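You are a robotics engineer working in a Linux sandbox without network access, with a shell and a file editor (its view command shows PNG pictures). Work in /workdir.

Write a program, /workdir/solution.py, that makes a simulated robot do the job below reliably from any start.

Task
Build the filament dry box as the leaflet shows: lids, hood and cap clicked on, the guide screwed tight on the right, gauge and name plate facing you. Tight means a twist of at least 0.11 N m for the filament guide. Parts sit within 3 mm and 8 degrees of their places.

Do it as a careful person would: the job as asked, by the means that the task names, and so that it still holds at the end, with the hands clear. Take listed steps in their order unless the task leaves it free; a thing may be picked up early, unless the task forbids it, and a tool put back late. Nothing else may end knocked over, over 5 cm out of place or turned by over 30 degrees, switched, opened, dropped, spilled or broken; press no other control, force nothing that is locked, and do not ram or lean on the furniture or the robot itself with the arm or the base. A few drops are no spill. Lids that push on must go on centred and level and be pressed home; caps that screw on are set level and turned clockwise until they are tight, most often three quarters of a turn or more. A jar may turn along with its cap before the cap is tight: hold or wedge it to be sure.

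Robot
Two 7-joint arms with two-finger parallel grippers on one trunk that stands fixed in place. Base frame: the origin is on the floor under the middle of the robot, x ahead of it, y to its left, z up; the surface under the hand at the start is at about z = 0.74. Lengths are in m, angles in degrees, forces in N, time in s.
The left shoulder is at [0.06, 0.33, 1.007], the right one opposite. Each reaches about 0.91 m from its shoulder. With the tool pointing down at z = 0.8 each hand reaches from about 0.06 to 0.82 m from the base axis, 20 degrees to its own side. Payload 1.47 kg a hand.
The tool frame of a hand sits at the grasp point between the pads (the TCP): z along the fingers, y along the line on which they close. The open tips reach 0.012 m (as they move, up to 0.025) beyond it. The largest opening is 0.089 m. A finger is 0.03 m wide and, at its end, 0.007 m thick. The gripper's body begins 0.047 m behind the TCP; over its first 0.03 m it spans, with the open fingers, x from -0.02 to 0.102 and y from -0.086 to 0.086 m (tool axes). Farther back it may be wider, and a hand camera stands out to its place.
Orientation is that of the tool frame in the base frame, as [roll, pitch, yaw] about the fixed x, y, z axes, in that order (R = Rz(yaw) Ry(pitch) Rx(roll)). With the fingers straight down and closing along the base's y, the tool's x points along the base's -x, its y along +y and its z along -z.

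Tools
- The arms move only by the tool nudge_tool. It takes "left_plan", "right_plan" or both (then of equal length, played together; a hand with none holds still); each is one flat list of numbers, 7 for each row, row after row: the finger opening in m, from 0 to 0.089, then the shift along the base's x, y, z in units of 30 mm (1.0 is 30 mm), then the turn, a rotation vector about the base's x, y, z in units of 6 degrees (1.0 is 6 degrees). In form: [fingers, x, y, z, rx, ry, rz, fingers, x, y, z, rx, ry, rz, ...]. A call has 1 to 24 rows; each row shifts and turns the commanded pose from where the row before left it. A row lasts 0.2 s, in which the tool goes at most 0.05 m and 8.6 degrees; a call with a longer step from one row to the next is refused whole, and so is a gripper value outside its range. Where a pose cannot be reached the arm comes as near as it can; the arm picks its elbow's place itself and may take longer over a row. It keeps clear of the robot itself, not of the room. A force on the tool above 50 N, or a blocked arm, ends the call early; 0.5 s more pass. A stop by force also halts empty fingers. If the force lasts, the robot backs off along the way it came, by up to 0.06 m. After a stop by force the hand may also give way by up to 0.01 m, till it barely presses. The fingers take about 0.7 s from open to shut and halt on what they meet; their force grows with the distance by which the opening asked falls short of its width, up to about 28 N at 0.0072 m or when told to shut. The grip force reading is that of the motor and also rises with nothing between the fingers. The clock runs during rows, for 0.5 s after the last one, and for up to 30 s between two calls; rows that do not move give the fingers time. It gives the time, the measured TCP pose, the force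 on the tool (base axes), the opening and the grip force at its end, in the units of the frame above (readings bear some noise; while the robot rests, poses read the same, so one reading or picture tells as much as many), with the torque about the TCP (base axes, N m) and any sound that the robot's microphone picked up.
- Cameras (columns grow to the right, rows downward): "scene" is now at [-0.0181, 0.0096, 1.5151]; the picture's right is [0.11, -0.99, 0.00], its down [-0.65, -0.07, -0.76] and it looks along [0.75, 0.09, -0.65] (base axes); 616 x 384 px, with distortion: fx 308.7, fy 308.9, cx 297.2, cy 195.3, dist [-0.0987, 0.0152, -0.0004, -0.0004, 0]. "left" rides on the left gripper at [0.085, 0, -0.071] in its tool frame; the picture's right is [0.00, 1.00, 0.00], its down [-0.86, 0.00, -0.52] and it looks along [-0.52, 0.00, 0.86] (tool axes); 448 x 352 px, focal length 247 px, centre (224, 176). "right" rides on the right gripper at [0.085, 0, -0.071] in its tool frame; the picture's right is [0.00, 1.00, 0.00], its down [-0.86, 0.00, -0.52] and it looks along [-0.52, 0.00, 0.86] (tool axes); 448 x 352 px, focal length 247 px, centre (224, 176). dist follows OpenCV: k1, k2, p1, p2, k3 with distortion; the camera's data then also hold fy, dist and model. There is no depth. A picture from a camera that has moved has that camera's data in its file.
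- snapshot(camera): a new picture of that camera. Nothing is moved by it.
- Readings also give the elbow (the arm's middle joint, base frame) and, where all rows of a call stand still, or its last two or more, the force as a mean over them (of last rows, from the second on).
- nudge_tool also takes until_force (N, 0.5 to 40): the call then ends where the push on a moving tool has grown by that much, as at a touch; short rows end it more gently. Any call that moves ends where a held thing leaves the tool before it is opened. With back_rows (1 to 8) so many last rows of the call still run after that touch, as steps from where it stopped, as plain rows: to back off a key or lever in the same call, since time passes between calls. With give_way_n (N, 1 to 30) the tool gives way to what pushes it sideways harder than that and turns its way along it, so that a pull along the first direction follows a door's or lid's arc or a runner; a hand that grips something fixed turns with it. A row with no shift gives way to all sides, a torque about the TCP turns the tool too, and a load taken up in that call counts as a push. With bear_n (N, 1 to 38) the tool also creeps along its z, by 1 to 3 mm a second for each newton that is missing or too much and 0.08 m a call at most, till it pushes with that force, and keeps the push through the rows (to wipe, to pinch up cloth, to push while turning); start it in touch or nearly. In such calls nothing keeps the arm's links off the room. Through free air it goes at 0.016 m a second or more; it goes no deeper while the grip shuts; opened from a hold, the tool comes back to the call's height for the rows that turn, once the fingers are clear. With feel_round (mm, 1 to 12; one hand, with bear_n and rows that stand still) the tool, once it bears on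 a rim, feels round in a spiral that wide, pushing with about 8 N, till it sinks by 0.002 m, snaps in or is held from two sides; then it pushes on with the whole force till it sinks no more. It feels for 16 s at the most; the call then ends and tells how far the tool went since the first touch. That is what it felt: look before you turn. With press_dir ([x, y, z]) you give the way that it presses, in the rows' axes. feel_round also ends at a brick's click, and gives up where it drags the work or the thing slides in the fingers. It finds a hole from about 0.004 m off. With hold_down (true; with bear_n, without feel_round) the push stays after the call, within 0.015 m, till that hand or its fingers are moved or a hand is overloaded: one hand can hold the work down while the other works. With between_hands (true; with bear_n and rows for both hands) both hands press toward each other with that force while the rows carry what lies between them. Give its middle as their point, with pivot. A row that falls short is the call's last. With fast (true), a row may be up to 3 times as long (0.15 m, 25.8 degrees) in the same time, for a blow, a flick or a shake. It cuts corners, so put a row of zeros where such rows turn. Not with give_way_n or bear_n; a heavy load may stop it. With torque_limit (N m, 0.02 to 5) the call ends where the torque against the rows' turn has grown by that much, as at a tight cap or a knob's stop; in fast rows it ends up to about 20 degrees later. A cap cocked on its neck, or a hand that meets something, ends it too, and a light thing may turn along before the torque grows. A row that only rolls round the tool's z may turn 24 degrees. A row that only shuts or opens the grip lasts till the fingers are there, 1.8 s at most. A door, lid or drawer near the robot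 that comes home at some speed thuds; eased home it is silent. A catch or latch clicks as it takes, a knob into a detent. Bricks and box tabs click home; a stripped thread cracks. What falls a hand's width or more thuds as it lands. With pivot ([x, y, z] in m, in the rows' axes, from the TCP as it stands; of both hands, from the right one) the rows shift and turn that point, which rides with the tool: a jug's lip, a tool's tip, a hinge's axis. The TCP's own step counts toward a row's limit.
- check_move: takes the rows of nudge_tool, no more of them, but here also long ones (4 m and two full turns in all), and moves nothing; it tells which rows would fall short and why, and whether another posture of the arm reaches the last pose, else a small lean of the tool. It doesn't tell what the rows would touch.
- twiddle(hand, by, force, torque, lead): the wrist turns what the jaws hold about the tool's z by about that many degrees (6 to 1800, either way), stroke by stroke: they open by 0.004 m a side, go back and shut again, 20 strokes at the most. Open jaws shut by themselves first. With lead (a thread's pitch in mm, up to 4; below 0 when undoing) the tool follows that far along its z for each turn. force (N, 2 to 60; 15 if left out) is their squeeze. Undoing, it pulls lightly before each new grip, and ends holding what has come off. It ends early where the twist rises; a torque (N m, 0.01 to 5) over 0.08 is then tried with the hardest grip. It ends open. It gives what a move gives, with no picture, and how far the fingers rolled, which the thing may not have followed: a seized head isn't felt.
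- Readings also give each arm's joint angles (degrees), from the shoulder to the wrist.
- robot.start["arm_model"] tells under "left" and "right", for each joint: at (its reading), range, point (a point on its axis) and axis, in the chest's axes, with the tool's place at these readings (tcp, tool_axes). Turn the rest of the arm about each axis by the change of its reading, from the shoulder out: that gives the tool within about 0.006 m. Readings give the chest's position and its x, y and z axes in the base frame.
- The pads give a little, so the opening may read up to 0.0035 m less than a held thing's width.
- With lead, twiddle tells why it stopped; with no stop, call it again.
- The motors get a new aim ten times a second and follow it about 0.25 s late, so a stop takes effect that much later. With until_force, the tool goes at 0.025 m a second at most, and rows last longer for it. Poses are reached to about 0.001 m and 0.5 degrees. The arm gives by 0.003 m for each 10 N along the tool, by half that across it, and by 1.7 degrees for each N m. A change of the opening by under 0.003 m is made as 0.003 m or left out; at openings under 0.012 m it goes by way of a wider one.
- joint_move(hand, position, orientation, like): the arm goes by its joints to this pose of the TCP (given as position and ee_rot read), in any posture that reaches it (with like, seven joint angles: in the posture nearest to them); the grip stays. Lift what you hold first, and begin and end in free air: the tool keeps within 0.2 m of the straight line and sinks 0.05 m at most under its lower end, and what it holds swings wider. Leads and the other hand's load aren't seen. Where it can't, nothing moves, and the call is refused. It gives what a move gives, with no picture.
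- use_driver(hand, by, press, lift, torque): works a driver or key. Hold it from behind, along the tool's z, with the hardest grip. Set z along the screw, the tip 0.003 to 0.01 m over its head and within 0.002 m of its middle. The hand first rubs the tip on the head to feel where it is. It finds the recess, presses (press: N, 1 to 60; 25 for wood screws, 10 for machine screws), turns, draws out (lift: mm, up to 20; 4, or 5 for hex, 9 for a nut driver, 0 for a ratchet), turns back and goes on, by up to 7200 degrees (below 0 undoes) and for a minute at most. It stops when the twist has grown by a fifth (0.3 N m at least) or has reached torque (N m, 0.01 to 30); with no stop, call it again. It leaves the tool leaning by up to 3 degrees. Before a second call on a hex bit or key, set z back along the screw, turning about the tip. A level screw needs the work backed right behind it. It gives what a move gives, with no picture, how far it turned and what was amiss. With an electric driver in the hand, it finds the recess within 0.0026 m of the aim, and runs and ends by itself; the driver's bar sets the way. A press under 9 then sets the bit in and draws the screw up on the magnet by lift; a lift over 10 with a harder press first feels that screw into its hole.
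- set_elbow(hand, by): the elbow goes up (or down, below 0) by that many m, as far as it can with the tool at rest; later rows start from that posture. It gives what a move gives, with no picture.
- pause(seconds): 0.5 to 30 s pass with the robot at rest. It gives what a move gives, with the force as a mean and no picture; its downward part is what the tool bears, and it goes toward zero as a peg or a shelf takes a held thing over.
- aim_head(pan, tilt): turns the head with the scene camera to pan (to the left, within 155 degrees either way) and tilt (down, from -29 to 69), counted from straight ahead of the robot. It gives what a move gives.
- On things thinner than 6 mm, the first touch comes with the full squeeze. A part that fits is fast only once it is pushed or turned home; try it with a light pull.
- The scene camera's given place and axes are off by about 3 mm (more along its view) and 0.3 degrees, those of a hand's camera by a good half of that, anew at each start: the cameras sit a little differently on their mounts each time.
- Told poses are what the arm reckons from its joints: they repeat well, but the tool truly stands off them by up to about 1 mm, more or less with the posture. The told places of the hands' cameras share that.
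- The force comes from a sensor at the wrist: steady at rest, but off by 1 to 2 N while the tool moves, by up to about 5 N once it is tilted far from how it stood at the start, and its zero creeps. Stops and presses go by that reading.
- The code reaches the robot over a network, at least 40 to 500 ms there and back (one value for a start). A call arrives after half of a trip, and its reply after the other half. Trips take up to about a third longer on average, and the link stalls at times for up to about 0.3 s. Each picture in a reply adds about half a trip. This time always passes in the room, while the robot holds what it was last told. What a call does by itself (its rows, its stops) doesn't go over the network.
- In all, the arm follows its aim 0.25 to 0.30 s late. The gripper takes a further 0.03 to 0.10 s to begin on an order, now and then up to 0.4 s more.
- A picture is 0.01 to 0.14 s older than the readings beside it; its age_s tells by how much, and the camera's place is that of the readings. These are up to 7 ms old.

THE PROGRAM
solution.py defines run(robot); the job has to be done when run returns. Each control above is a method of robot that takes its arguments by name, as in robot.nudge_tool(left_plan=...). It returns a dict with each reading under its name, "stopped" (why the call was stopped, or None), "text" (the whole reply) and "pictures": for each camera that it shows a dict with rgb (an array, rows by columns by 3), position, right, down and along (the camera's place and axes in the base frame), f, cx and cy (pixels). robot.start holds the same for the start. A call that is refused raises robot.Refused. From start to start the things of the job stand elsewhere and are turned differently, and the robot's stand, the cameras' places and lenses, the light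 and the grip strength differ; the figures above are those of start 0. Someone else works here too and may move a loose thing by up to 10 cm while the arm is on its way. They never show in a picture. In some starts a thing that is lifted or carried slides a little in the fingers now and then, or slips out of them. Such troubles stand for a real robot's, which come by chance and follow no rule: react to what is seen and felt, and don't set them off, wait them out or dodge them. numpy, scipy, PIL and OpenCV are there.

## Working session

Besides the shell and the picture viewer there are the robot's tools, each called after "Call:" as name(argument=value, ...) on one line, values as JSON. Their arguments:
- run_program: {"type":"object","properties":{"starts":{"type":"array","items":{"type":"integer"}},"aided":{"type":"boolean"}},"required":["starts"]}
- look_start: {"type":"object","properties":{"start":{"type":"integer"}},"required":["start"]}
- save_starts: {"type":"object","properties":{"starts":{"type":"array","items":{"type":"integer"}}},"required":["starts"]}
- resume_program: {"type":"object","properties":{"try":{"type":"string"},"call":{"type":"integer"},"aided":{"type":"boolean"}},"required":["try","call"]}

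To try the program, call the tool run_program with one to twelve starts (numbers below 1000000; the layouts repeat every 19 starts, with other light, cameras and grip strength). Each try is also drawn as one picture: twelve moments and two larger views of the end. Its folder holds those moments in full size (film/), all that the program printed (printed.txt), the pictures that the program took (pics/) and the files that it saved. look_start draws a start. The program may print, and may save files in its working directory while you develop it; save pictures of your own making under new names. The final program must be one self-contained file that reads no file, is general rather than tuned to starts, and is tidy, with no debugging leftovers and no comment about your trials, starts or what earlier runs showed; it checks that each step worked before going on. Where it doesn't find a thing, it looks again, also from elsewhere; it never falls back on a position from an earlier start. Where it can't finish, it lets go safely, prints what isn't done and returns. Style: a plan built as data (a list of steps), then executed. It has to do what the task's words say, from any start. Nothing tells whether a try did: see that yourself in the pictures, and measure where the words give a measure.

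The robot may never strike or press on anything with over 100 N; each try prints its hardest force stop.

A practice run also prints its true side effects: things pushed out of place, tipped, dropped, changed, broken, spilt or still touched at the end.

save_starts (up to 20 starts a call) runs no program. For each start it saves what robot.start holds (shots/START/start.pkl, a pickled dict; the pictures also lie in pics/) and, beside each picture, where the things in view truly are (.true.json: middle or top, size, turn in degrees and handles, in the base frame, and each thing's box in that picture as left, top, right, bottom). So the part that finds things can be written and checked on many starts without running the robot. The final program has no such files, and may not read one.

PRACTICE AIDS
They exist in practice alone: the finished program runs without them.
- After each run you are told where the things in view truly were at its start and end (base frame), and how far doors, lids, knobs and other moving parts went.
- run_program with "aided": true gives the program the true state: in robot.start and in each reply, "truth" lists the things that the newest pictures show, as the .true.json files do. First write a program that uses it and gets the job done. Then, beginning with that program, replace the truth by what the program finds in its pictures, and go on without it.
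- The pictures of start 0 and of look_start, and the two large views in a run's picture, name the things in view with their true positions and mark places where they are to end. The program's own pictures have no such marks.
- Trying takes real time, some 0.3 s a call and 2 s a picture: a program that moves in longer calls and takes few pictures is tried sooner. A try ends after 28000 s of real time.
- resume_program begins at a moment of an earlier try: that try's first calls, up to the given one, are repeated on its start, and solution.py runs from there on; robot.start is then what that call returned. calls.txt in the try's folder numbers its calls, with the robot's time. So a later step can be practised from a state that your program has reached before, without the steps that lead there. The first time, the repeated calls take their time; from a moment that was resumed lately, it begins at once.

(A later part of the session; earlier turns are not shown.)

```bash
cd /workdir; cat src/j_job.py src/k_main.py
```

```text
# ---------------------------------------------------------------- getting about and looking

INVENTORY = ((FOOT, 1), (SPOOL, 1), (HOOD, 1), (ROLLER, 2), (RACK, 1), (POT, 3), (LID, 3), (GUIDE, 1), (CAP, 1),
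             (PLATE, 1), (GAUGE, 1))
LOOKOUTS = ((0.58, 0.52), (0.76, 0.42), (0.76, 0.15), (0.50, 0.31), (0.53, 0.08))


class Bench:
    """What stands on the table, and the hands that go about over it and look at it."""

    def __init__(self, robot):
        self.robot, self.planner = robot, Planner(robot.start)
        state = dict(robot.start)
        self.arms = {hand: Arm(robot, hand, state, self.planner.arms[hand].shoulder) for hand in HANDS}
        self.things, self.fixtures, self.ground, self.surveys = [], [], None, 0

    def note(self, *what):
        pass

    @property
    def foot(self):
        return self.things[0]

    def bodies(self, but=None):
        return self.fixtures + [thing.body for thing in self.things if thing is not but]

    def overhead(self, hand, tool, q, gap):
        """A pose above `tool`, clear of all that stands on the table, and the posture there."""
        top = max([apply(thing.T, thing.kind.shape.corners)[:, 2].max() for thing in self.things] + [TABLE + 0.13])
        rise = max(0.0, top + 0.11 - tool[2, 3])
        inward = unit((self.planner.arms[hand].shoulder - tool[:3, 3]) * [1, 1, 0])
        ways = itertools.product(np.arange(0, 0.3, 0.03), (0, 0.5, 1))
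        for pull, righting in sorted(ways, key=lambda way: way[0] + 0.1 * way[1]):
            high = frame(inward * pull + Z * rise) @ about(tool[:3, 3], swing(tool[:3, 2], -Z), righting) @ tool
            path = [between(tool, high, share) for share in np.linspace(0.125, 1, 8)]
            found = self.planner.track(hand, q, path, self.bodies())
            if found is not None and not any(hand_hits(T, gap, self.bodies()) for T in path):
                return high, found
        raise Trouble(f"no free way up for the {hand} hand")

    def rise(self, arm):
        high, _ = self.overhead(arm.hand, arm.pose, arm.q, arm.gap)
        if distance(high, arm.pose) > 0.005:
            arm.follow([high], 0.04, rest=0)

    def park(self, arm):
        pose = shift(0.38, 0.5 * self.planner.arms[arm.hand].side, 1.07) @ tool_axes(0, 10)
        if distance(arm.pose, pose) > 0.02:
            self.rise(arm)
            arm.jump(pose, self.planner.postures(arm.hand, pose[None])[0][0])

    def travel(self, hand, tool, q, opening):
        """Takes an empty hand to a pose, with the other one out of the way."""
        arm = self.arms[hand]
        for other in self.arms.values():
            if other is not arm:
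                self.park(other)
        q = self.planner.arms[hand].solve(tool[None], q[None])[0][0]
        path = [between(arm.pose, tool, share) for share in np.linspace(0.1, 1, 10)]
        found = self.planner.track(hand, arm.q, path, self.bodies()) if distance(arm.pose, tool) < 0.3 else None
        if (found is None or np.abs(found - q).max() > 30
                or any(hand_hits(T, gap, self.bodies(), 0.015) for T in path for gap in (arm.gap, opening))):
            high, q = self.overhead(hand, tool, q, opening)
            self.rise(arm)
            try:
                arm.jump(high, q)
            except Trouble:
                self.park(arm)
                arm.jump(high, q)
        arm.opening = opening
        arm.follow([tool], 0.035, rest=3)
        return arm

    def study(self, point, sights=(-Z,), hands=HANDS, spans=(0.2, 0.25)):
        """Takes a hand to where its camera looks at a point along about one of the lines of sight."""
        turns = [tool_axes(*angles) for angles in itertools.product(range(-150, 151, 15), range(-24, 91, 12))]
        tools, misses = [], []
        for R, span, pitch in itertools.product(turns, spans, (10, 0, 22)):
            aim = R @ MOUNT @ turn(X, pitch) @ shift(z=span)
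            miss = min(angle_between(aim[:3, 2], sight) for sight in sights)
            if miss < 25:
                tools.append(frame(point - aim[:3, 3]) @ R)
                misses.append(miss / 15 + 5 * span + abs(pitch - 10) / 40)
        options = [(cost + miss + distance(self.arms[hand].pose, tool), hand, tool, q) for hand in hands
                   for tool, miss, q, cost in zip(tools, misses, *self.planner.postures(hand, np.array(tools)))]
        for cost, hand, tool, q in sorted(options, key=lambda option: option[0]):
            eye = (tool @ MOUNT)[:3, 3]
            near = [point + 0.03 * unit(eye - point)]
            if np.isfinite(cost) and not (
                    hand_hits(tool, OPEN, self.bodies(), 0.015) or self.planner.arm_hits(hand, q, self.bodies())
                    or any(shape.hides(T, eye, near, 0.005)[0] for shape, T in self.bodies())):
                return self.travel(hand, tool, q, OPEN)
        raise Trouble("no hand can get a look there")

    def survey(self):
        """Looks over the whole table, each time from somewhat different places, and finds all that is not built in."""
        aside, sights = (0.0, 0.04, -0.03)[self.surveys % 3], []
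        self.surveys += 1
        for hand, arm in self.arms.items():
            tools = np.array([shift(x + abs(aside) - 0.036, (y + aside) * self.planner.arms[hand].side, 1.04)
                              @ tool_axes(0, 31) for x, y in LOOKOUTS])
            views = [self.travel(hand, tool, q, OPEN).look()
                     for tool, q, cost in zip(tools, *self.planner.postures(hand, tools)) if np.isfinite(cost)]
            views = arm.calibrate(views) if arm.table is None else views
            sights += [Patches(view, arm.table) for view in views]
        self.park(arm)
        scene = View(self.robot.snapshot(camera="scene")["pictures"]["scene"])
        self.take_stock(sights + [Patches(scene, table_colour([scene]))])

    def take_stock(self, sights):
        self.ground, self.fixtures = Ground(sights), []
        self.things = [thing for thing in self.things if thing.seat is not None]
        for thing, sight in itertools.product(self.things, sights):
            sight.claim(*thing.body)
        for kind, count in INVENTORY:
            if self.things:
                self.ground.shut_out_furniture(sights)
            count -= sum(thing.kind is kind for thing in self.things)
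            for merit, T in recognise(sights, kind, count, self.ground, self.bodies()) if count else ():
                self.things.append(Thing(kind, T))
                self.note("found", self.things[-1], merit)
            if not self.things:
                raise Trouble("the foot is nowhere to be seen")
        self.foot.seat = (0, 0, 0)
        for roller, rack in itertools.product(self.things, self.things):
            if roller.kind is ROLLER and rack.kind is RACK and distance(roller.T, rack.T) < 0.06:
                roller.T[2, 3] = ROLLER.rests[0][2, 3]
        self.fixtures = [(SPOOL_HOLDER, thing.T) for thing in self.things
                         if thing.kind is SPOOL and thing.seat is None and thing.T[2, 2] > 0.9]
        self.ground.add_clutter(sights, self.bodies())
        self.fixtures.append((self.ground, frame()))

    def locate(self, thing, arm, view, reach=0.012, rise=0.0):
        """Fits a thing to a close view; it may lie `reach` aside and `rise` higher or lower."""
        wide = [slide(X, reach), slide(Y, reach)] + [swivel(Z, 700 * reach)] * (not thing.kind.stands_round(thing.T))
        wide, narrow = (wide + [slide(Z, rise)], []) if rise else (wide, [slide(Z, 0.001)])
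        fit = Fitter([view], thing.kind.shape, thing.T, wide, narrow, self.bodies(thing)).best()
        self.note("locate", thing, view, *fit, self.resembles(thing, arm, view, fit.T))
        large = thing.kind in (FOOT, HOOD)
        if fit.share < 0.1 or fit.score < (0.42 if large else 0.2) or not (large or self.resembles(thing, arm, view, fit.T) > 0.2):
            raise Trouble(f"the {thing.kind.name} is not where it was")
        thing.T = fit.T

    def resembles(self, thing, arm, view, T):
        sight = Patches(view, arm.table)
        for other in self.things:
            if other is not thing:
                sight.claim(*other.body)
        return likeness([sight], thing.kind.shape, T)

    def locate_box(self, arm, view):
        """Fits the foot, or what is built high enough to hide it, and moves the whole box along."""
        base = max((thing for thing in self.things if thing.seat is not None and thing.kind in (FOOT, HOOD)),
                   key=lambda thing: thing.seat[2])
        before = base.T
        self.locate(base, arm, view, 0.005)
        for thing in self.things:
            if thing.seat is not None and thing is not base:
                thing.T = base.T @ inverse(before) @ thing.T

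    def locate_held(self, thing, arm, view, grip):
        """Fits a held thing, which can only have slid or turned between the pads."""
        tool = arm.pose
        x, y, z = tool[:3, :3].T
        fit = Fitter([view], thing.kind.shape, tool @ grip, [slide(x, 0.005), slide(z, 0.005), swivel(y, 8)],
                     [slide(y, 0.0006), swivel(x, 1), swivel(z, 1)]).best()
        self.note("held", thing, view, *fit, self.resembles(thing, arm, view, fit.T), tool @ grip)
        thing.T = fit.T
        return inverse(tool) @ fit.T

    def read_face(self, thing):
        """Looks at a broad face of the gauge or the plate, and so tells its front from its back."""
        normal = thing.T[:3, 0]
        arm = self.study(thing.centre, [unit(side * normal - 0.8 * Z) for side in (-1, 1)], spans=(0.17, 0.22))
        view = arm.look()
        self.locate(thing, arm, view, 0.008)
        side = np.sign((view.eye - thing.centre) @ normal)
        high = thing.kind.shape.high
        face = np.array([[(side * high[0], side * y, z) for y in np.linspace(-1, 1, 48) * (high[1] - 0.002)]
                         for z in np.linspace(high[2] - 0.002, 0.002, 32)])
        shades = view.colours(view.project(apply(thing.T, face.reshape(-1, 3))).reshape(32, 48, 2))
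        self.note("face", thing, shades, side, np.mean(shades.mean(axis=2) < 0.8 * ndimage.grey_closing(shades.mean(axis=2), (1, 11))))
        shades = shades.mean(axis=2)
        marked = np.mean(shades < 0.8 * ndimage.grey_closing(shades, (1, 11))) > 0.025
        if marked != (side < 0):
            thing.T = thing.T @ turn(Z, 180)
        thing.faced = True


# ---------------------------------------------------------------- handling

class Job(Bench):
    """The actions of the plan."""

    def seated(self, step):
        return next((thing for thing in self.things if thing.seat == step.seat and thing.kind is step.kind), None)

    def seat_of(self, step):
        """Where a part comes to rest in its seat, before it is made fast."""
        return self.foot.T @ mm(*step.seat) @ mm(z=step.kind.proud)

    def fits(self, thing, T):
        points = apply(T, thing.kind.points[::5])
        return self.ground.is_open(points).all() and not crowded(points, 0.015, self.bodies(thing))

    def plan(self, thing, goal):
        kind, bodies = thing.kind, self.bodies(thing)
        transfer = self.planner.route(kind, thing.T, goal, bodies)
        if transfer:
            return transfer
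        yaws = (0,) if kind.axis is Z else range(0, 360, 30)
        spots = [shift(x, y, TABLE - kind.shape.low[2]) @ turn(Z, yaw) for x in np.arange(0.45, 0.81, 0.05)
                 for y in np.arange(-0.55, 0.56, 0.05) for yaw in yaws if np.hypot(*thing.centre[:2] - (x, y)) < 0.35]
        spots = [T for T in spots if self.fits(thing, T)]
        transfer = self.planner.route(kind, thing.T, goal, bodies, spots)
        if not transfer and kind.hauls:
            transfer = self.planner.haul(kind, thing.T, goal, bodies, spots, lambda T: self.fits(thing, T))
        if not transfer:
            raise Trouble(f"no way to bring the {kind.name} to its place")
        return transfer

    def approach(self, thing, goal):
        """Brings a hand over a thing for the next leg of its way to the goal."""
        seen_by = None
        for _ in range(5):
            transfer = self.plan(thing, goal)
            hold, _, way = transfer.pick
            arm, hover = self.arms[hold.hand], frame(way * HOVER) @ hold.tool
            self.note("plan", thing, transfer)
            if seen_by is arm and distance(arm.pose, hover) < 0.03 and np.linalg.norm(twist_between(arm.pose, hover)) < 20:
                return arm, transfer
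            if thing.kind is HOOD and transfer.goal is goal and seen_by is not arm:
                self.locate_box(arm, self.study(self.foot.centre + 0.12 * Z, hands=[hold.hand], spans=(0.17, 0.2)).look())
            seen_by = self.travel(hold.hand, hover, hold.q, OPEN)
            self.locate(thing, arm, arm.look(), rise=0.008 * (thing.kind.axis is X))
        raise Trouble(f"the {thing.kind.name} does not stay in one place")

    def grip(self, thing, arm, access):
        """Comes down on a thing, looks once more and shuts the fingers. Gives its frame in the tool's."""
        hold, arm.opening, way = access
        grip = inverse(hold.tool) @ thing.T
        arm.follow([frame(way * HOVER) @ hold.tool], 0.015, rest=3)
        if arm.follow([frame(way * 0.004) @ hold.tool], 0.005, until_force=5):
            raise Trouble(f"the hand met something on its way to the {thing.kind.name}")
        before = thing.centre
        self.locate(thing, arm, arm.look(), 0.004)
        arm.settle(frame((thing.centre - before) * [1, 1, 0]) @ hold.tool)
        arm.fingers(hold.grasp.width - 0.012)
        if not arm.holds(hold.grasp.width):
            raise Trouble(f"the grip on the {thing.kind.name} failed")
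        return grip

    def put(self, thing, arm, transfer, grip, step):
        """Carries a gripped thing to the end of the transfer, which is the step's seat if one is given."""
        kind, grasp = thing.kind, transfer.pick.hold.grasp
        path = self.planner.carry(arm.hand, arm.q, arm.pose, transfer.place.hold.tool, kind, grip,
                                  grasp.width, self.bodies(thing))
        if path is None:
            raise Trouble(f"no free way for the {kind.name}")
        arm.follow(path, 0.025, rest=3)
        for _ in range(6):
            if not arm.holds(grasp.width):
                raise Trouble(f"the {kind.name} slipped out")
            view = arm.look()
            grip = self.locate_held(thing, arm, view, grip)
            if step and kind is not HOOD:
                self.locate_box(arm, view)
            goal = nearest_alike(kind, self.seat_of(step) if step else transfer.goal, thing.T)
            above = shift(z=thing.T[2, 3] - goal[2, 3]) @ goal
            arm.settle(above @ inverse(grip))
            if distance(above, thing.T) < 0.004 and np.linalg.norm(twist_between(above, thing.T)) < 3:
                left = arm.lower((arm.pose @ grip)[2, 3] - goal[2, 3])
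                thing.T = arm.pose @ grip
                self.note("down", thing, arm, goal @ inverse(grip))
                if left < 0.003:
                    return
                arm.follow([shift(z=0.012) @ arm.pose], 0.006)
        raise Trouble(f"the {kind.name} does not go into its place")

    def deliver(self, thing, arm, transfer, grip, step):
        """Puts a thing down as planned or, failing that, back where it was."""
        back = Transfer(transfer.place, transfer.pick, thing.T)
        try:
            self.put(thing, arm, transfer, grip, step)
        except Trouble:
            if arm.holds(transfer.pick.hold.grasp.width):
                self.put(thing, arm, back, grip, None)
                self.let_go(arm, back.place)
            raise

    def let_go(self, arm, access):
        arm.fingers(access.opening)
        arm.follow([frame(access.way * HOVER) @ arm.pose], 0.015)

    def place(self, step):
        """Brings the nearest loose part of the kind to its seat, by way of other places if need be."""
        loose = [thing for thing in self.things if thing.kind is step.kind and thing.seat is None]
        if not loose:
            raise Trouble(f"no {step.kind.name} is to be seen")
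        thing = min(loose, key=lambda thing: distance(thing.T, self.seat_of(step)))
        if thing.kind in (GAUGE, PLATE) and not thing.faced:
            self.read_face(thing)
        for _ in range(5):
            goal = self.seat_of(step)
            arm, transfer = self.approach(thing, goal)
            grip = self.grip(thing, arm, transfer.pick)
            if any(transfer.pick.hold.grasp is haul for haul in thing.kind.hauls):
                arm.follow([between(thing.T, transfer.goal, share) @ inverse(grip) for share in np.linspace(0.1, 1, 10)], 0.012)
                thing.T = frame(Z * (thing.T - arm.pose @ grip)[2, 3]) @ arm.pose @ grip
            else:
                self.deliver(thing, arm, transfer, grip, step if transfer.goal is goal else None)
            self.let_go(arm, transfer.place)
            if transfer.goal is goal:
                return self.confirm(thing, arm, step)
        raise Trouble(f"the {thing.kind.name} does not get to its place")

    def confirm(self, thing, arm, step):
        """Makes sure that a part sits in its seat."""
        view = arm.look()
        if thing.kind is not HOOD:
            self.locate_box(arm, view)
        thing.T = nearest_alike(thing.kind, self.seat_of(step), thing.T)
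        self.locate(thing, arm, view, 0.004)
        self.note("result", thing, (inverse(self.foot.T) @ thing.T)[:3, 3] * 1000)
        if distance(thing.T, self.seat_of(step)) > 0.004:
            raise Trouble(f"the {thing.kind.name} does not sit right")
        thing.seat = step.seat

    def reach(self, thing, grasps, price=lambda hold: 0.0):
        """Brings a hand over a thing that is to stay where it is, and looks at it from there."""
        holds = sum(self.planner.holds(Kind(thing.kind.name, thing.kind.shape), [thing.T @ S for S in ROUND], grasps), [])
        holds.sort(key=lambda hold: hold.cost + np.abs(hold.q - self.arms[hold.hand].q).max() / 100)
        found = (self.planner.access(hold, thing.body, self.bodies(thing), PLACE_MARGINS) for hold in holds)
        found = list(itertools.islice(filter(None, found), 12))
        if not found:
            raise Trouble(f"no hand gets at the {thing.kind.name}")
        hold, opening, way = min(found, key=lambda access: price(access.hold))
        arm = self.travel(hold.hand, frame(way * HOVER) @ hold.tool, hold.q, 0.06)
        before = thing.centre
        self.locate(thing, arm, arm.look(), 0.004)
        return arm, Access(hold._replace(tool=frame(thing.centre - before) @ hold.tool), opening, way)

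    def made_fast(self, thing):
        thing.T, thing.fast = mm(z=-thing.kind.proud) @ thing.T, True

    def click(self, step):
        """Presses a part home with the shut finger tips."""
        thing = self.seated(step)
        arm, (hold, _, way) = self.reach(thing, presses(thing.kind.shape.high[2] * 1000))
        arm.fingers(0.0)
        arm.follow([frame(way * HOVER) @ hold.tool, frame(way * 0.004) @ hold.tool], 0.012)
        arm.settle(hold.tool)
        snaps = arm.snaps
        arm.press(0.016, 45)
        self.note("pressed", thing, (arm.pose[:3, 3] - hold.tool[:3, 3]) * 1000, arm.snaps - snaps)
        arm.follow([frame(way * HOVER) @ arm.pose], 0.02)
        if arm.snaps == snaps:
            raise Trouble(f"the {thing.kind.name} did not click")
        self.made_fast(thing)

    def sweep(self, thing, hold):
        """The angles, from counter-clockwise to clockwise, to which an open hand can swing round a thing."""
        angles, bodies = [0], self.bodies(thing)
        for sense in (1, -1):
            q = hold.q
            for angle in sense * np.arange(8, 49, 8):
                tool = about(thing.centre, Z, angle) @ hold.tool
                q = self.planner.track(hold.hand, q, [tool], bodies, AT_EASE)
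                if q is None or hand_hits(tool, hold.grasp.width + 0.02, bodies):
                    break
                angles.append(angle)
        return max(angles), min(angles)

    def screw(self, step):
        """Turns a part clockwise, stroke by stroke, until it is tight."""
        thing = self.seated(step)
        arm, access = self.reach(thing, thing.kind.grasps, lambda hold: hold.cost - np.ptp(self.sweep(thing, hold)) / 30)
        hold, width = access.hold, access.hold.grasp.width
        first, last = self.sweep(thing, hold)
        offset = frame(-thing.centre) @ hold.tool
        arm.opening = width + 0.02
        arm.follow([frame(access.way * HOVER) @ hold.tool, hold.tool], 0.008)
        for _ in range(1800 // max(first - last, 30)):
            arm.swing(thing.centre, first - twist_between(offset, arm.pose)[2])
            self.locate(thing, arm, arm.look(), 0.003)
            arm.settle(frame(thing.centre) @ turn(Z, first) @ offset)
            tight = arm.tighten(thing.centre, first - last, width)
            arm.fingers(width + 0.02)
            if tight:
                arm.follow([shift(z=0.04) @ arm.pose], 0.015)
                self.locate_box(arm, arm.look())
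                return self.made_fast(thing)
        raise Trouble(f"the {thing.kind.name} does not get tight")

    def back_off(self):
        """Frees the hands after trouble."""
        for arm in self.arms.values():
            if arm.pose[2, 3] < 1.03:
                arm.fingers(min(OPEN, arm.gap + 0.012))
                arm.follow([frame(-arm.pose[:3, 2] * HOVER) @ arm.pose], 0.01)

    def is_done(self, step):
        thing = self.seated(step)
        return thing is not None and (step.action == "place" or thing.fast)

    def carry_out(self, plan):
        """Works through the plan; after trouble it looks over the table afresh. Gives the steps left undone."""
        for _ in range(PATIENCE):
            try:
                self.survey()
                while todo := [step for step in plan if not self.is_done(step)]:
                    self.note("step", todo[0], self)
                    getattr(self, todo[0].action)(todo[0])
                    self.planner.whim = 0.0
                break
            except Trouble as trouble:
                print(f"{trouble}; looking again")
                self.planner.whim += 0.15
                self.back_off()
        return [step for step in plan if not self.is_done(step)]


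def nearest_alike(kind, goal, T):
    """Of all poses in which a part lies as in `goal`, the one nearest to T."""
    if kind.axis is None:
        return goal
    now, wanted = T[:3, :3] @ kind.axis, goal[:3, :3] @ kind.axis
    if kind.axis is X and now @ wanted < 0:
        wanted = -wanted
    return frame(goal[:3, 3], (turn(swing(now, wanted), 1) @ T)[:3, :3])


# ---------------------------------------------------------------- the plan

Step = collections.namedtuple("Step", "action kind seat")
PATIENCE = 8

PLAN = [
    *(Step("place", ROLLER, (0, y, 27)) for y in (34, -34)),
    *(Step("place", POT, (x, y, 10)) for x, y in RINGS),
    *(Step(action, LID, (x, y, 43.3)) for x, y in RINGS for action in ("place", "click")),
    Step("place", GAUGE, (-26, -75, 10)),
    Step("place", PLATE, (-65.8, 0, 9.5)),
    Step("place", SPOOL, (0, 0, 87)),
    *(Step(action, HOOD, (0, 0, 10)) for action in ("place", "click")),
    *(Step(action, GUIDE, (0, -71.8, 162.3)) for action in ("place", "screw")),
    *(Step(action, CAP, (0, -71.8, 183.9)) for action in ("place", "click")),
]


def run(robot):
    for step in Job(robot).carry_out(PLAN):
        print(f"not done: {step.action} the {step.kind.name}")
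```

```bash
cd /workdir; cat dev/aid.py dev/m_skip.py dev/lib.py dev/res.sh dev/summ.py dev/world.py dev/testheld.py; ls runs; ls runs/025* | head -40
```

```text
# ================================================================ development aids
import pickle,time,sys,traceback,base64
np.set_printoptions(precision=1,suppress=True,linewidth=200)
LOG=dict(n=0,last=[],t=0,all=[],h='left'); KINDS_BY={k.name:k for k,_ in INVENTORY}; VERBOSE=True
def bright(im,g=0.6): return (255*(np.clip(im,0,255)/255.)**g).astype(np.uint8)
def overlay(view,items,pad=12,others=(),g=0.6,size=300):
    pts=[view.project(apply(T,o.points)) for o,T in ((Outline(view,shape,T,others),T) for shape,T in items) if len(o.points)]
    uv=np.vstack(pts) if pts else np.array([[0,0],[447,351]])
    a=np.maximum(uv.min(0)-pad,0).astype(int); b=np.minimum(uv.max(0)+pad,view.rgb.shape[1::-1]).astype(int); zoom=size/max(b-a)
    im=cv2.resize(bright(view.rgb[a[1]:b[1],a[0]:b[0],::-1],g),None,fx=zoom,fy=zoom,interpolation=cv2.INTER_CUBIC)
    for u in (uv-a+0.5)*zoom-0.5: cv2.circle(im,(int(u[0]*16),int(u[1]*16)),11,(255,0,255),-1,cv2.LINE_AA,4)
    return im
class Spy:
    def __init__(s,r): s._r=r; s.start=r.start; s.Refused=r.Refused; LOG['last']=r.start.get('truth',[])
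    def __getattr__(s,name):
        def f(**k):
            LOG['n']+=1; r=getattr(s._r,name)(**k)
            if name=='snapshot': LOG['last']=r.get('truth',[]); LOG['all']=(LOG['all']+[LOG['last']])[-11:]; return r
            h=k.get('hand') or ('left' if 'left_plan' in k else 'right' if 'right_plan' in k else None); LOG['t']=r['time_s']
            st=('STOP' if 'as much as was asked' in r['stopped'] else '!!'+r['stopped'][:200]) if r['stopped'] else ''
            if h: LOG['h']=h
            h=LOG.get('h','left')
            print(f"   #{LOG['n']} {name[:5]} {h[0]} t{r['time_s']:.0f} p",np.array(r[h+'_position'])*1000,'F',r[h+'_force'],'M',r[h+'_torque'],'g',r[h+'_finger_gap'],r[h+'_finger_force'],st,'HEARD '+str(r['heard']) if 'heard' in r else '','q',np.round(r[h+'_joint angles']).astype(int))
            return r
        return f
def off(kind,T,truth=None):
    c=[(np.linalg.norm(t['centre']-apply(T,kind.shape.middle)),i,t) for i,t in enumerate(truth or LOG['last']) if NAMES.get(t['name'])==kind.name]
    if not c: return ''
    t=min(c)[2]; K,U=true_pose(t)
    return f"err {(apply(T,kind.shape.middle)-t['centre'])*1000} tilt {t['tilt']}"+('' if kind.axis is Z else f" yaw {wrap(heading(T[:3,1])-heading(U[:3,1]),180 if kind.axis is X or kind is RACK else 360):.1f}")
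def pack(v): return dict(rgb=np.clip(np.rint(v.rgb),0,255).astype(np.uint8),T=v.T,K=v.K,dist=v.dist,fingers=[(max(s.T[1,3]-s.half[1] for s in sh.solids[::4])*2,T) for sh,T in v.blockers])
def world(job): return [(t.kind.name,t.T,t.seat,t.fast,t.faced) for t in job.things]
def note(self,what,thing,*a):
    n=LOG['n']; k=thing.kind
    if what in('locate','held'):
        view,T,score,share,like=a[:5]; ref=a[5] if len(a)>5 else thing.T
        print(f" #{n} {what} {k.name} moved",(T[:3,3]-ref[:3,3])*1000,twist_between(ref,T),f"s{score:.2f}/{share:.2f} L{like:.2f}",off(k,T))
        cv2.imwrite(f'{n:03d}_{what}_{k.name[:4]}.jpg',overlay(view,[(k.shape,T)],others=self.bodies(thing) if what=='locate' else ()))
        if SAVE: pickle.dump(dict(view=pack(view),pose=T,ref=ref,truth=LOG['last'],things=world(self),i=self.things.index(thing),table=self.arms[LOG['h']].table),open(f'{n:03d}_{what}_{k.name[:4]}.pkl','wb'))
    elif what=='plan':
        r=a[0]; h=r.pick.hold; print(f" #{n} plan {k.name} {h.hand[0]}{[x is h.grasp for x in list(k.grasps)+list(k.hauls)].index(True)} lean {angle_between(h.tool[:3,2],-Z):.0f} open {r.pick.opening:.3f}/{r.place.opening:.3f} q",h.q.round().astype(int),'to',r.goal[:3,3]*1000)
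    elif what=='down': print(f" #{n} down {k.name} tool-goal",(a[0].pose[:3,3]-a[1][:3,3])*1000,'in foot',(inverse(self.foot.T)@thing.T)[:3,3]*1000)
    elif what=='found': print(f" #{n} found {k.name} m{a[0]:.2f}",thing.centre*1000,f'tilt {angle_between(thing.T[:3,2],Z):.0f}',off(k,thing.T,sum(LOG['all'],[])))
    elif what=='face': cv2.imwrite(f'{n:03d}_face_{k.name[:4]}.png',np.clip(a[0][...,::-1],0,255).astype(np.uint8)); print(f" #{n} face {k.name}",*a[1:])
    elif what=='step':
        self.arms['left'].load(); print('==',thing.action,k.name,LOG['n'],LOG['t'],f'cpu {time.process_time():.0f}'); save_state(self)
    else: print(f" #{n}",what,k.name,*a)
Bench.note=note; SAVE=True
_stock=Bench.take_stock
def take_stock(self,sights):
    pickle.dump(dict(views=[pack(s.view) for s in sights],tables=[self.arms['left' if s.view.eye[1]>0 else 'right'].table for s in sights[:-1]],truth=sum(LOG['all'],[]),things=world(self)),open(f'survey_{LOG["n"]:03d}.pkl','wb'))
    _stock(self,sights)
Bench.take_stock=take_stock
def save_state(job):
    st={a:b for a,b in job.robot.start.items() if a!='truth'}; st['pictures']={c:{**p,'rgb':p['rgb'][:4,:4]} for c,p in st['pictures'].items()}
    g=job.ground; fx=[T for sh,T in job.fixtures if sh is SPOOL_HOLDER]
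    import zlib; open(f'state_{LOG["n"]:03d}.pkl','wb').write(zlib.compress(pickle.dumps(dict(start=st,n=LOG['n'],things=world(job),fx=fx,ground=g.__dict__,surveys=job.surveys,arms={h:(a.mount,a.opening,a.table) for h,a in job.arms.items()}))))
def restore(blob,robot=None):
    import zlib,types; d=pickle.loads(zlib.decompress(blob)); robot=robot or types.SimpleNamespace(start={}); now=robot.start; robot.start=d['start']; LOG['n']=globals().get('STATE_N',d['n'])
    job=Job(robot); job.arms['left'].state.update(now); job.surveys=d['surveys']
    for n,T,*r in d['things']: t=Thing(KINDS_BY[n],T); t.seat,t.fast,t.faced=r; job.things.append(t)
    job.ground=Ground.__new__(Ground); job.ground.__dict__.update(d['ground']); job.fixtures=[(SPOOL_HOLDER,T) for T in d['fx']]+[(job.ground,frame())]
    for h,(m,o,t) in d['arms'].items(): job.arms[h].mount,job.arms[h].opening,job.arms[h].table=m,o,t
    return job
def main(job):
    left=job.carry_out(PLAN); print('LEFT',[(s.action,s.kind.name) for s in left]); print('LEFT',len(left),file=sys.__stdout__)
def run(robot):
    out=sys.stdout; sys.stdout=open('log.txt','w',buffering=1); robot=Spy(robot)
    try:
        if 'STATE' in globals():
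            job=restore(base64.b64decode(STATE),robot)
            if not globals().get('RESURVEY'): job.survey=lambda:job.__dict__.pop('survey')
        else: job=Job(robot)
        main(job)
    except Exception: traceback.print_exc(file=sys.stdout); print(traceback.format_exc()[-300:],file=out)
    finally: sys.stdout=out
def main(job):
    plan=list(PLAN); last=None; skipped=[]
    for _ in range(10):
        try:
            job.survey()
            while todo:=[s for s in plan if not job.is_done(s)]:
                job.note('step',todo[0],job); getattr(job,todo[0].action)(todo[0]); job.planner.whim=0.0; last=None
            break
        except Trouble as t:
            print(f'{t}; looking again'); job.planner.whim+=0.15; job.back_off()
            if last is todo[0] and ('no way' in str(t) or 'to be seen' in str(t)):
                s=todo[0]; bad=[x for x in plan if (x.seat[:2]==s.seat[:2] and x.seat[2]>=s.seat[2] and x.kind is not HOOD) or (s.kind is ROLLER and x.kind is SPOOL) or (s.kind is HOOD and x.kind in (HOOD,GUIDE,CAP))]
                plan=[x for x in plan if not any(x is b for b in bad)]; print('SKIP',s.kind.name,'; looking again')
            last=todo[0]
    left=[s for s in PLAN if not job.is_done(s)]; print('LEFT',[(s.action,s.kind.name) for s in left]); print('LEFT',len(left),file=sys.__stdout__)
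    for a in job.arms.values(): job.park(a)
import glob,pickle,json,sys,time
sys.path.insert(0,'/workdir/dev')
for _f in sorted(glob.glob('/workdir/src/*.py')): exec(compile(open(_f).read(),_f,'exec'))
from sheet import sheet
from cam import start,truth
np.set_printoptions(precision=2,suppress=True,linewidth=170)
def bright(im,g=0.6): return (255*(np.clip(im,0,255)/255.)**g).astype(np.uint8)
def tool_of(r,h): return frame(r[h+'_position'],Rotation.from_euler('xyz',r[h+'_ee_rot'],degrees=True).as_matrix())
def overlay(view,items,zoom=4,pad=12,others=(),g=0.6,size=None):
    pts=[]
    for shape,T in items:
        o=Outline(view,shape,T,others)
        if len(o.points): pts.append(view.project(apply(T,o.points)))
    uv=np.vstack(pts) if pts else np.array([[0,0],[447,351]])
    a=np.maximum(uv.min(0)-pad,0).astype(int); b=np.minimum(uv.max(0)+pad,view.rgb.shape[1::-1]).astype(int)
    if size: zoom=size/max(b-a)
    im=cv2.resize(bright(view.rgb[a[1]:b[1],a[0]:b[0],::-1],g),None,fx=zoom,fy=zoom,interpolation=cv2.INTER_CUBIC)
    for u in (uv-a+0.5)*zoom-0.5: cv2.circle(im,(int(u[0]*16),int(u[1]*16)),14,(255,0,255),-1,cv2.LINE_AA,4)
    return im
def calib_dims(build,p0,obs,free=None,sig=1.5,rounds=(2,1.5,1,1,0.8,0.8),verbose=True):
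    """obs: list of [view,T,freedoms,others(,arg)]; fits dims p (mm) and each pose."""
    names=list(p0); p=dict(p0); free=free or names
    tot=[np.zeros(len(o[2])) for o in obs]; T0=[o[1] for o in obs]
    for width in rounds:
        nd=len(free); N=nd+sum(len(o[2]) for o in obs); H=np.zeros((N,N)); g=np.zeros(N); k=nd; stats=[]
        for i,o in enumerate(obs):
            v,T,fr,oth=o[:4]; arg=o[4:]; sh=build(p,*arg); moves=[f(apply(T0[i],sh.middle)) for f in fr]
            T=T0[i]
            for m,u in zip(moves,tot[i]): T=m(u)@T
            o[1]=T
            O=Outline(v,sh,T,oth); idx=list(range(nd))+list(range(k,k+len(fr)))
            H[range(k,k+len(fr)),range(k,k+len(fr))]+=4; g[k:k+len(fr)]-=4*tot[i]; k+=len(fr)
            if len(O.points)<8: continue
            L=Profile(O,T,5); A=sh.edges(T,v.eye,2.5*np.linalg.norm(apply(T,sh.middle)-v.eye)/v.K[0,0])[0]; L.keep=~sh.hides(T,v.eye,A,-.0002)&v.shows(A,oth)
            off,w=L.nearest_edge(width); w=w/(1+(off/(0.7*width))**2)**2
            step=2.5*np.linalg.norm(apply(T,sh.middle)-v.eye)/v.K[0,0]; cols=[]
            for n in free:
                for e in (1e-3,-1e-3):
                    P=build({**p,n:p[n]+e},*arg).edges(T,v.eye,step)[0]
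                    if len(P)==len(L.keep): break
                cols.append(((v.project(P[L.keep])-L.uv)*L.normal).sum(1)/e)
            J=np.c_[np.array(cols).T,L.slopes(moves)] if moves else np.array(cols).T
            H[np.ix_(idx,idx)]+=J.T@(J*w[:,None]); g[idx]+=J.T@(w*off); stats.append(np.sqrt((w*off**2).sum()/w.sum()))
        H[range(nd),range(nd)]+=1/sig**2; g[:nd]-=np.array([p[n]-p0[n] for n in free])/sig**2
        d=np.linalg.solve(H,g); k=nd
        for n,x in zip(free,d): p[n]+=x
        for i,o in enumerate(obs): tot[i]+=d[k:k+len(o[2])]; k+=len(o[2])
    if verbose: print({n:round(float(p[n]),2) for n in names},'rms',np.mean(stats).round(2))
    return p,tot
MOUNT0=frame((0.085,0,-0.071),np.array([[0,1,0],[-0.85535,0,-0.51805],[-0.51805,0,0.85535]]).T)
def tip0(gap):
    y=0.035465-(0.0889-gap)/2
    return 0.012+np.sqrt(0.055**2-y*y)-0.042039
exec(open('/workdir/dev/world.py').read())
def unpack(d):
    v=View.__new__(View); v.rgb=d['rgb'].astype(np.float32); v.T,v.K,v.dist=d['T'],d['K'],d['dist']; v.blockers=[(finger_shape(g),T) for g,T in d['fingers']]; return v
def load_survey(path):
    d=pickle.load(open(path,'rb')); vs=[unpack(v) for v in d['views']]
    sights=[Patches(v,t) for v,t in zip(vs,d['tables'])]+[Patches(vs[-1],table_colour([vs[-1]]))]
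    return d,sights
KINDS_BY={k.name:k for k,_ in INVENTORY}
def nearest_truth(kind,T,truth):
    c=[(np.linalg.norm(t['centre']-apply(T,kind.shape.middle)),i,t) for i,t in enumerate(truth) if NAMES.get(t['name'])==kind.name]
    return min(c)[2] if c else None
def first_helds(pattern):
    import re,os
    out=[]
    for run in sorted(glob.glob(f'/workdir/runs/{pattern}')):
        fresh=False
        for l in open(run+'/log.txt'):
            if ' plan ' in l: fresh=True
            m=re.match(r' #(\d+) held (\w+)',l)
            if m and fresh: out.append(f'{run}/{int(m[1]):03d}_held_{m[2][:4]}.pkl'); fresh=False
    return out
#!/bin/bash
# res.sh main state.pkl
cd /workdir; dev/build.sh $1; echo "STATE='$(base64 -w0 $2)'" >> solution.py
import sys,re,glob,os
for d in sorted(glob.glob(f'/workdir/runs/{sys.argv[1]}*')):
    if not os.path.exists(d+'/log.txt'): continue
    L=open(d+'/log.txt').read().split('\n'); out=[]; step=''; n=0; t=0; snaps=0; tw=''
    for l in L:
        m=re.match(r'\s+#(\d+)',l)
        if m: n=int(m[1])
        m=re.search(r' t(\d+) p ',l)
        if m: t=m[1]
        if l.startswith('=='): step=' '.join(l.split()[1:3])
        if 'HEARD' in l:
            h=l.split('HEARD')[1].split(' q ')[0].strip()
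            if 'snap' in h and step.startswith('click'): snaps+=1
            else: out.append(f'#{n} [{step}] heard {h}')
        if '!!' in l: out.append(f'#{n} [{step}] '+l.split('!!')[1].split(' q ')[0][:90])
        if 'looking again' in l: out.append(f'#{n} [{step}] '+l.split(';')[0][:100])
        if l.startswith('LEFT') and l!='LEFT []': out.append(l[:60])
        if 'Error' in l or 'Traceback' in l: out.append(l[:150])
        if 'twists' in l: tw=l
        m=re.match(r' #\d+ (held|locate|found) (.*?) (moved|m0).*err \[(.*?)\] tilt (\d+)(?: yaw (\S+))?',l)
        if m:
            e=[float(x) for x in m[4].split()]; lim=6 if m[1]=='found' else 3.6
            s=re.search(r's(\d\.\d+)/',l)
            if (max(map(abs,e))>lim and (not s or float(s[1])>.2)) or (m[6] and abs(float(m[6]))>4 and not(m[1]!='held' and abs(float(m[6]))>172 and m[2][0] in 'gnf')): out.append('ERR'+re.sub(r'\s+',' ',l)[:125])
        m=re.match(r' #\d+ held (.*?) moved \[(.*?)\] \[(.*?)\]',l)
        if m and (max(abs(float(x)) for x in m[2].split())>3 or max(abs(float(x)) for x in m[3].split())>3): out.append('SLID'+re.sub(r'\s+',' ',l)[:125])
    faces=[re.search(r' (\S+)$',l)[1][:4] for l in L if ' face ' in l]
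    s=int(d.split('start')[1])
    print(f"{os.path.basename(d)} L{s%19} calls {n} t {t} snaps {snaps} faces {faces} tw",' '.join(tw.replace(']','').split()[-6:]))
    for o in out[:int(os.environ.get('N',14))]: print('    ',o)
NAMES={'dry box foot':'foot','spool roller':'roller','silica gel pot':'pot','gel pot lid':'lid','humidity gauge':'gauge','name plate':'name plate','sample spool':'spool','clear hood':'hood','filament guide':'guide','dust cap':'cap','roller holder':'roller rack'}
def true_pose(t):
    K={k.name:k for k in (FOOT,ROLLER,POT,LID,GAUGE,PLATE,SPOOL,HOOD,GUIDE,CAP,RACK)}.get(NAMES.get(t['name']))
    if K is None: return None,None
    R=turn(Z,t['yaw']+90)
    if K is HOOD and t['tilt']>45: R=R@turn(Y,-90)
    if K.axis is Z: R=frame()
    T=frame(t['centre'])@R@frame(-K.shape.middle)
    if K not in (ROLLER,SPOOL):
        low=apply(T,K.shape.corners)[:,2].min()
        if abs(low-TABLE)<0.004: T[2,3]+=TABLE-low
    return K,T
exec(open('/workdir/dev/lib.py').read())
rng=np.random.default_rng(0); res=[]
for f in first_helds('02[45]*'):
    d=pickle.load(open(f,'rb')); k=KINDS_BY[d['things'][d['i']][0]]; t=nearest_truth(k,d['ref'],d['truth'])
    if t is None or k is ROLLER: continue
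    if (k is SPOOL and t['tilt']<85) or (k is GUIDE and t['tilt']>20): continue
    v=unpack(d['view']); tool=d['view']['fingers'][0][1]; x,y,z=tool[:3,:3].T; sight=Patches(v,d['table'])
    for j,(n,T,*_) in enumerate(d['things']):
        if j!=d['i']: sight.claim(KINDS_BY[n].shape,T)
    for trial in range(2):
        ref=d['ref']
        if trial:
            a=rng.uniform(0,6.28); ref=frame((np.cos(a)*x+np.sin(a)*z)*rng.uniform(0.003,0.007))@about(apply(tool,[0,0,.015]),y,rng.uniform(-10,10)*(0.3 if k in(HOOD,SPOOL) else 1))@ref
        narrow=[swivel(x,1),swivel(z,1)]
        a=Fitter([v],k.shape,ref,[slide(x,0.0012),slide(z,0.0012),slide(y,0.0012)],narrow+[swivel(y,1)]).best()
        b=Fitter([v],k.shape,ref,[slide(x,0.007),slide(z,0.007),swivel(y,10)],narrow+[slide(y,0.0008)]).best()
        err=lambda T:(np.linalg.norm((apply(T,[0,0,0])-apply(d['ref'],[0,0,0]))[:2])*1000,np.linalg.norm(twist_between(T,d['ref'])))
        res.append((f[-32:-4],k.name,trial,a.score,b.score,likeness([sight],k.shape,a.T),likeness([sight],k.shape,b.T),*err(ref),*err(b.T),distance(a.T,b.T)*1000))
pickle.dump(res,open('/tmp/held.pkl','wb'))
002_start17
003_start0
004_start0
005_start0
006_start0
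007_start0
008_start19
008_start20
008_start21
008_start22
008_start23
008_start24
008_start25
008_start26
008_start27
008_start28
009_start0
010_start0
011_start0
012_start0
013_start0
014_start0
015_start0
015_start1
016_start0
017_start0
018_start0
019_start0
020_start0
021_start0
022_start0
023_start0
024_start39
024_start40
024_start41
024_start43
024_start44
024_start47
025_start57
025_start58
025_start60
025_start62
025_start64
025_start65
025_start66
025_start67
025_start68
025_start69
025_start70
025_start71
runs/025_start57:
033_locate_roll.jpg
033_locate_roll.pkl
036_locate_roll.jpg
036_locate_roll.pkl
041_held_roll.jpg
041_held_roll.pkl
041_locate_foot.jpg
041_locate_foot.pkl
044_held_roll.jpg
044_held_roll.pkl
044_locate_foot.jpg
044_locate_foot.pkl
051_locate_foot.jpg
051_locate_foot.pkl
051_locate_roll.jpg
051_locate_roll.pkl
054_locate_roll.jpg
054_locate_roll.pkl
057_locate_roll.jpg
057_locate_roll.pkl
062_held_roll.jpg
062_held_roll.pkl
062_locate_foot.jpg
062_locate_foot.pkl
069_locate_foot.jpg
069_locate_foot.pkl
069_locate_roll.jpg
069_locate_roll.pkl
072_locate_pot.jpg
072_locate_pot.pkl
075_locate_pot.jpg
075_locate_pot.pkl
079_held_pot.jpg
079_held_pot.pkl
079_locate_foot.jpg
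079_locate_foot.pkl
086_locate_foot.jpg
086_locate_foot.pkl
086_locate_pot.jpg
```

View /workdir/start0/pics/000_scene.png

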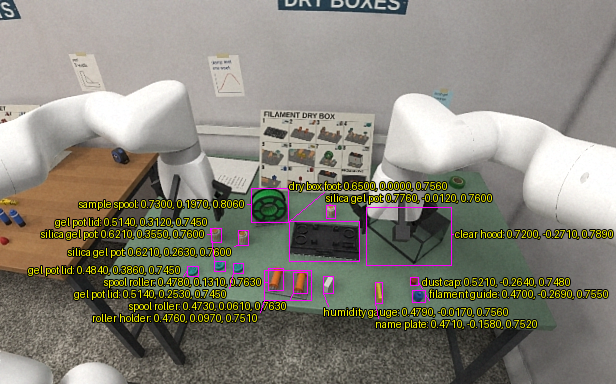

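```bash
cd /workdir; grep -n "found\|plan pot\|looking again\|^==" runs/025_start65/log.txt | cut -c1-150 | head -40; ls runs/025_start65/state* | head -8; echo; grep -n "#10[4-9] \|#11[0-3] " runs/025_start66/log.txt | cut -c1-220; ls runs/025_start66/state* | head -8
```

```text
19: #29 found foot m0.67 [648.8 100.7 755.8] tilt 0 err [-1.2  0.7 -0.2] tilt 0 yaw 0.0
20: #29 found spool m0.47 [685.7 345.4 806. ] tilt 0 err [ 0.7 -2.6  0. ] tilt 90 yaw -0.1
21: #29 found hood m0.40 [ 709.1 -178.2  788.4] tilt 90 err [-0.9  0.8 -0.6] tilt 90 yaw 0.1
22: #29 found roller m0.46 [489.4 137.4 762.5] tilt 0 err [ 2.4 -1.6 -0.5] tilt 90 yaw -0.4
23: #29 found roller m0.45 [498.4  67.9 762.5] tilt 0 err [ 3.4 -2.1 -0.5] tilt 90 yaw 0.1
24: #29 found roller rack m0.45 [490.1 103.9 751.5] tilt 0 err [-0.9 -1.1  0.5] tilt 0 yaw -0.8
25: #29 found pot m0.49 [501.5 406.8 759.8] tilt 0 err [ 0.5 -2.2 -0.2] tilt 0
26: #29 found pot m0.39 [752.4 387.4 759.8] tilt 0 err [ 1.4 -2.6 -0.2] tilt 0
27: #29 found pot m0.38 [609.6 342.9 759.8] tilt 0 err [ 0.6 -1.1 -0.2] tilt 0
28: #29 found lid m0.53 [500.4 275.8 745.4] tilt 0 err [ 0.4 -2.2  0.4] tilt 0
29: #29 found lid m0.52 [601.1 482.5 745.4] tilt 0 err [ 1.1 -1.5  0.4] tilt 0
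30: #29 found lid m0.49 [556.5 361.6 745.4] tilt 0 err [ 0.5 -1.4  0.4] tilt 0
31: #29 found guide m0.50 [ 492.2 -117.9  755. ] tilt 0 err [-0.8  1.1  0. ] tilt 0
32: #29 found cap m0.54 [ 518.6 -205.7  748. ] tilt 0 err [-0.4  0.3  0. ] tilt 0
33: #29 found name plate m0.53 [472.3 -61.3 752. ] tilt 0 err [ 1.3 -1.3  0. ] tilt 0 yaw -179.9
34: #29 found gauge m0.47 [445.   -8.4 756. ] tilt 0 err [ 2.  -0.4  0. ] tilt 0 yaw 177.2
36:== place roller 30 82.8 cpu 34
61:== place roller 48 116.0 cpu 36
88:== place pot 68 152.6 cpu 39
89: #68 plan pot l3 lean 22 open 0.038/0.042 q [-20  27  13 118  29  31 -92] to [682.7 175.5 749.8]
94: #72 plan pot l3 lean 22 open 0.038/0.042 q [-20  27  13 118  29  31 -93] to [682.7 175.5 749.8]
114:== place pot 87 189.4 cpu 43
115:no way to bring the pot to its place; looking again
134: #116 found spool m0.45 [685.9 345.7 806. ] tilt 0 err [ 0.9 -2.3  0. ] tilt 90 yaw 0.0
135: #116 found hood m0.35 [ 709.  -178.4  788.4] tilt 90 err [-1.   0.6 -0.6] tilt 90 yaw 0.2
136: #116 found roller rack m0.53 [490.1  99.2 751.5] tilt 0 err [-0.9 -2.8  0.5] tilt 0 yaw -0.6
137: #116 found pot m0.48 [752.4 388.2 759.8] tilt 0 err [ 1.4 -1.8 -0.2] tilt 0
138: #116 found pot m0.34 [501.4 406.5 759.8] tilt 0 err [ 0.4 -2.5 -0.2] tilt 0
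139: #116 found lid m0.52 [556.9 361.5 745.4] tilt 0 err [ 0.9 -1.5  0.4] tilt 0
140: #116 found lid m0.44 [600.7 482.5 745.4] tilt 0 err [ 0.7 -1.5  0.4] tilt 0
141: #116 found lid m0.43 [500.5 276.  745.4] tilt 0 err [ 0.5 -2.   0.4] tilt 0
142: #116 found guide m0.46 [ 491.8 -117.8  755. ] tilt 0 err [-1.2  1.2  0. ] tilt 0
143: #116 found cap m0.54 [ 518.3 -205.7  748. ] tilt 0 err [-0.7  0.3  0. ] tilt 0
144: #116 found name plate m0.55 [469.5 -58.9 752. ] tilt 0 err [-1.5  1.1  0. ] tilt 0 yaw -180.0
145: #116 found gauge m0.34 [444.6  -8.3 757. ] tilt 90 err [ 1.6 -0.3  1. ] tilt 0 yaw 179.9
147:== place pot 117 261.4 cpu 67
148:no way to bring the pot to its place; looking again
149:SKIP pot ; looking again
166: #144 found spool m0.46 [685.7 345.9 806. ] tilt 0 err [ 0.7 -2.1  0. ] tilt 90 yaw -1.1
167: #144 found hood m0.34 [ 709.4 -178.8  788.4] tilt 90 err [-0.6  0.2 -0.6] tilt 90 yaw 0.2
runs/025_start65/state_030.pkl
runs/025_start65/state_048.pkl
runs/025_start65/state_068.pkl
runs/025_start65/state_087.pkl
runs/025_start65/state_117.pkl
runs/025_start65/state_145.pkl
runs/025_start65/state_173.pkl
runs/025_start65/state_199.pkl

137: #104 locate foot moved [-0.1  0.   0. ] [0. 0. 0.] s0.71/0.58 L0.50 err [-2.2 -0.8 -0.3] tilt 0 yaw 0.1
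138: #104 locate pot moved [ 0.2 -0.5  0.2] [0. 0. 0.] s0.82/0.91 L0.54 err [-1.9 -0.2 -0.1] tilt 0
139: #104 result pot [ 22.2 -77.5  10.2]
140:   #105 pause l t211 p [662.7 -16.7 857.6] F [-0.5, 0.0, 0.1] M [0.0, -0.08, 0.01] g 0.0337 0.0   q [24 40  8 83 -7 42  4]
142: #105 plan pot l5 lean 38 open 0.035/0.042 q [ -13   68   12   46   24   82 -119] to [635.7 126.2 749.9]
143:   #106 nudge l t215 p [662.1 -16.3 980.4] F [-0.4, -0.1, -0.2] M [0.01, -0.06, 0.02] g 0.0337 0.0   q [24 34  9 73 -6 58  3]
144:   #107 joint l t219 p [690.3 290.3 980.1] F [-0.5, 0.5, 0.3] M [0.01, -0.07, 0.03] g 0.0337 0.1   q [ -16   49   13   49   26   96 -111]
145:   #108 nudge l t221 p [720.3 288.9 850.8] F [-0.8, 1.8, 1.6] M [0.05, -0.02, -0.01] g 0.0888 0.7   q [ -14   64   13   44   23   88 -115]
146: #109 locate pot moved [ 0.8  1.5 -0.1] [0. 0. 0.] s0.76/1.00 L0.64 err [-1.5  0.  -0.3] tilt 0
147: #109 plan pot l5 lean 38 open 0.038/0.042 q [ -13   68   12   46   24   83 -119] to [635.7 126.2 749.9]
148:   #110 nudge l t226 p [722.3 289.4 851.9] F [0.5, 0.5, 2.6] M [-0.03, 0.01, 0.03] g 0.0381 0.2   q [ -14   64   13   43   23   89 -115]
149:   #111 nudge l t227 p [723.  290.6 843.7] F [0.7, 1.5, 1.8] M [-0.09, -0.03, 0.03] g 0.0389 0.0 STOP  q [ -14   65   13   43   23   88 -116]
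151:   #112 nudge l t228 p [721.8 289.8 843.8] F [0.1, 1.1, 2.4] M [-0.06, -0.01, 0.05] g 0.0522 0.1   q [ -14   64   13   44   23   88 -116]
152:   #113 nudge l t230 p [726.7 312.1 871. ] F [-0.6, 0.3, 0.2] M [-0.01, -0.06, 0.03] g 0.0507 0.1   q [ -13   78   17   15   19  102 -110]
runs/025_start66/state_030.pkl
runs/025_start66/state_048.pkl
runs/025_start66/state_065.pkl
runs/025_start66/state_083.pkl
runs/025_start66/state_105.pkl
runs/025_start66/state_141.pkl
runs/025_start66/state_240.pkl
runs/025_start66/state_268.pkl
```

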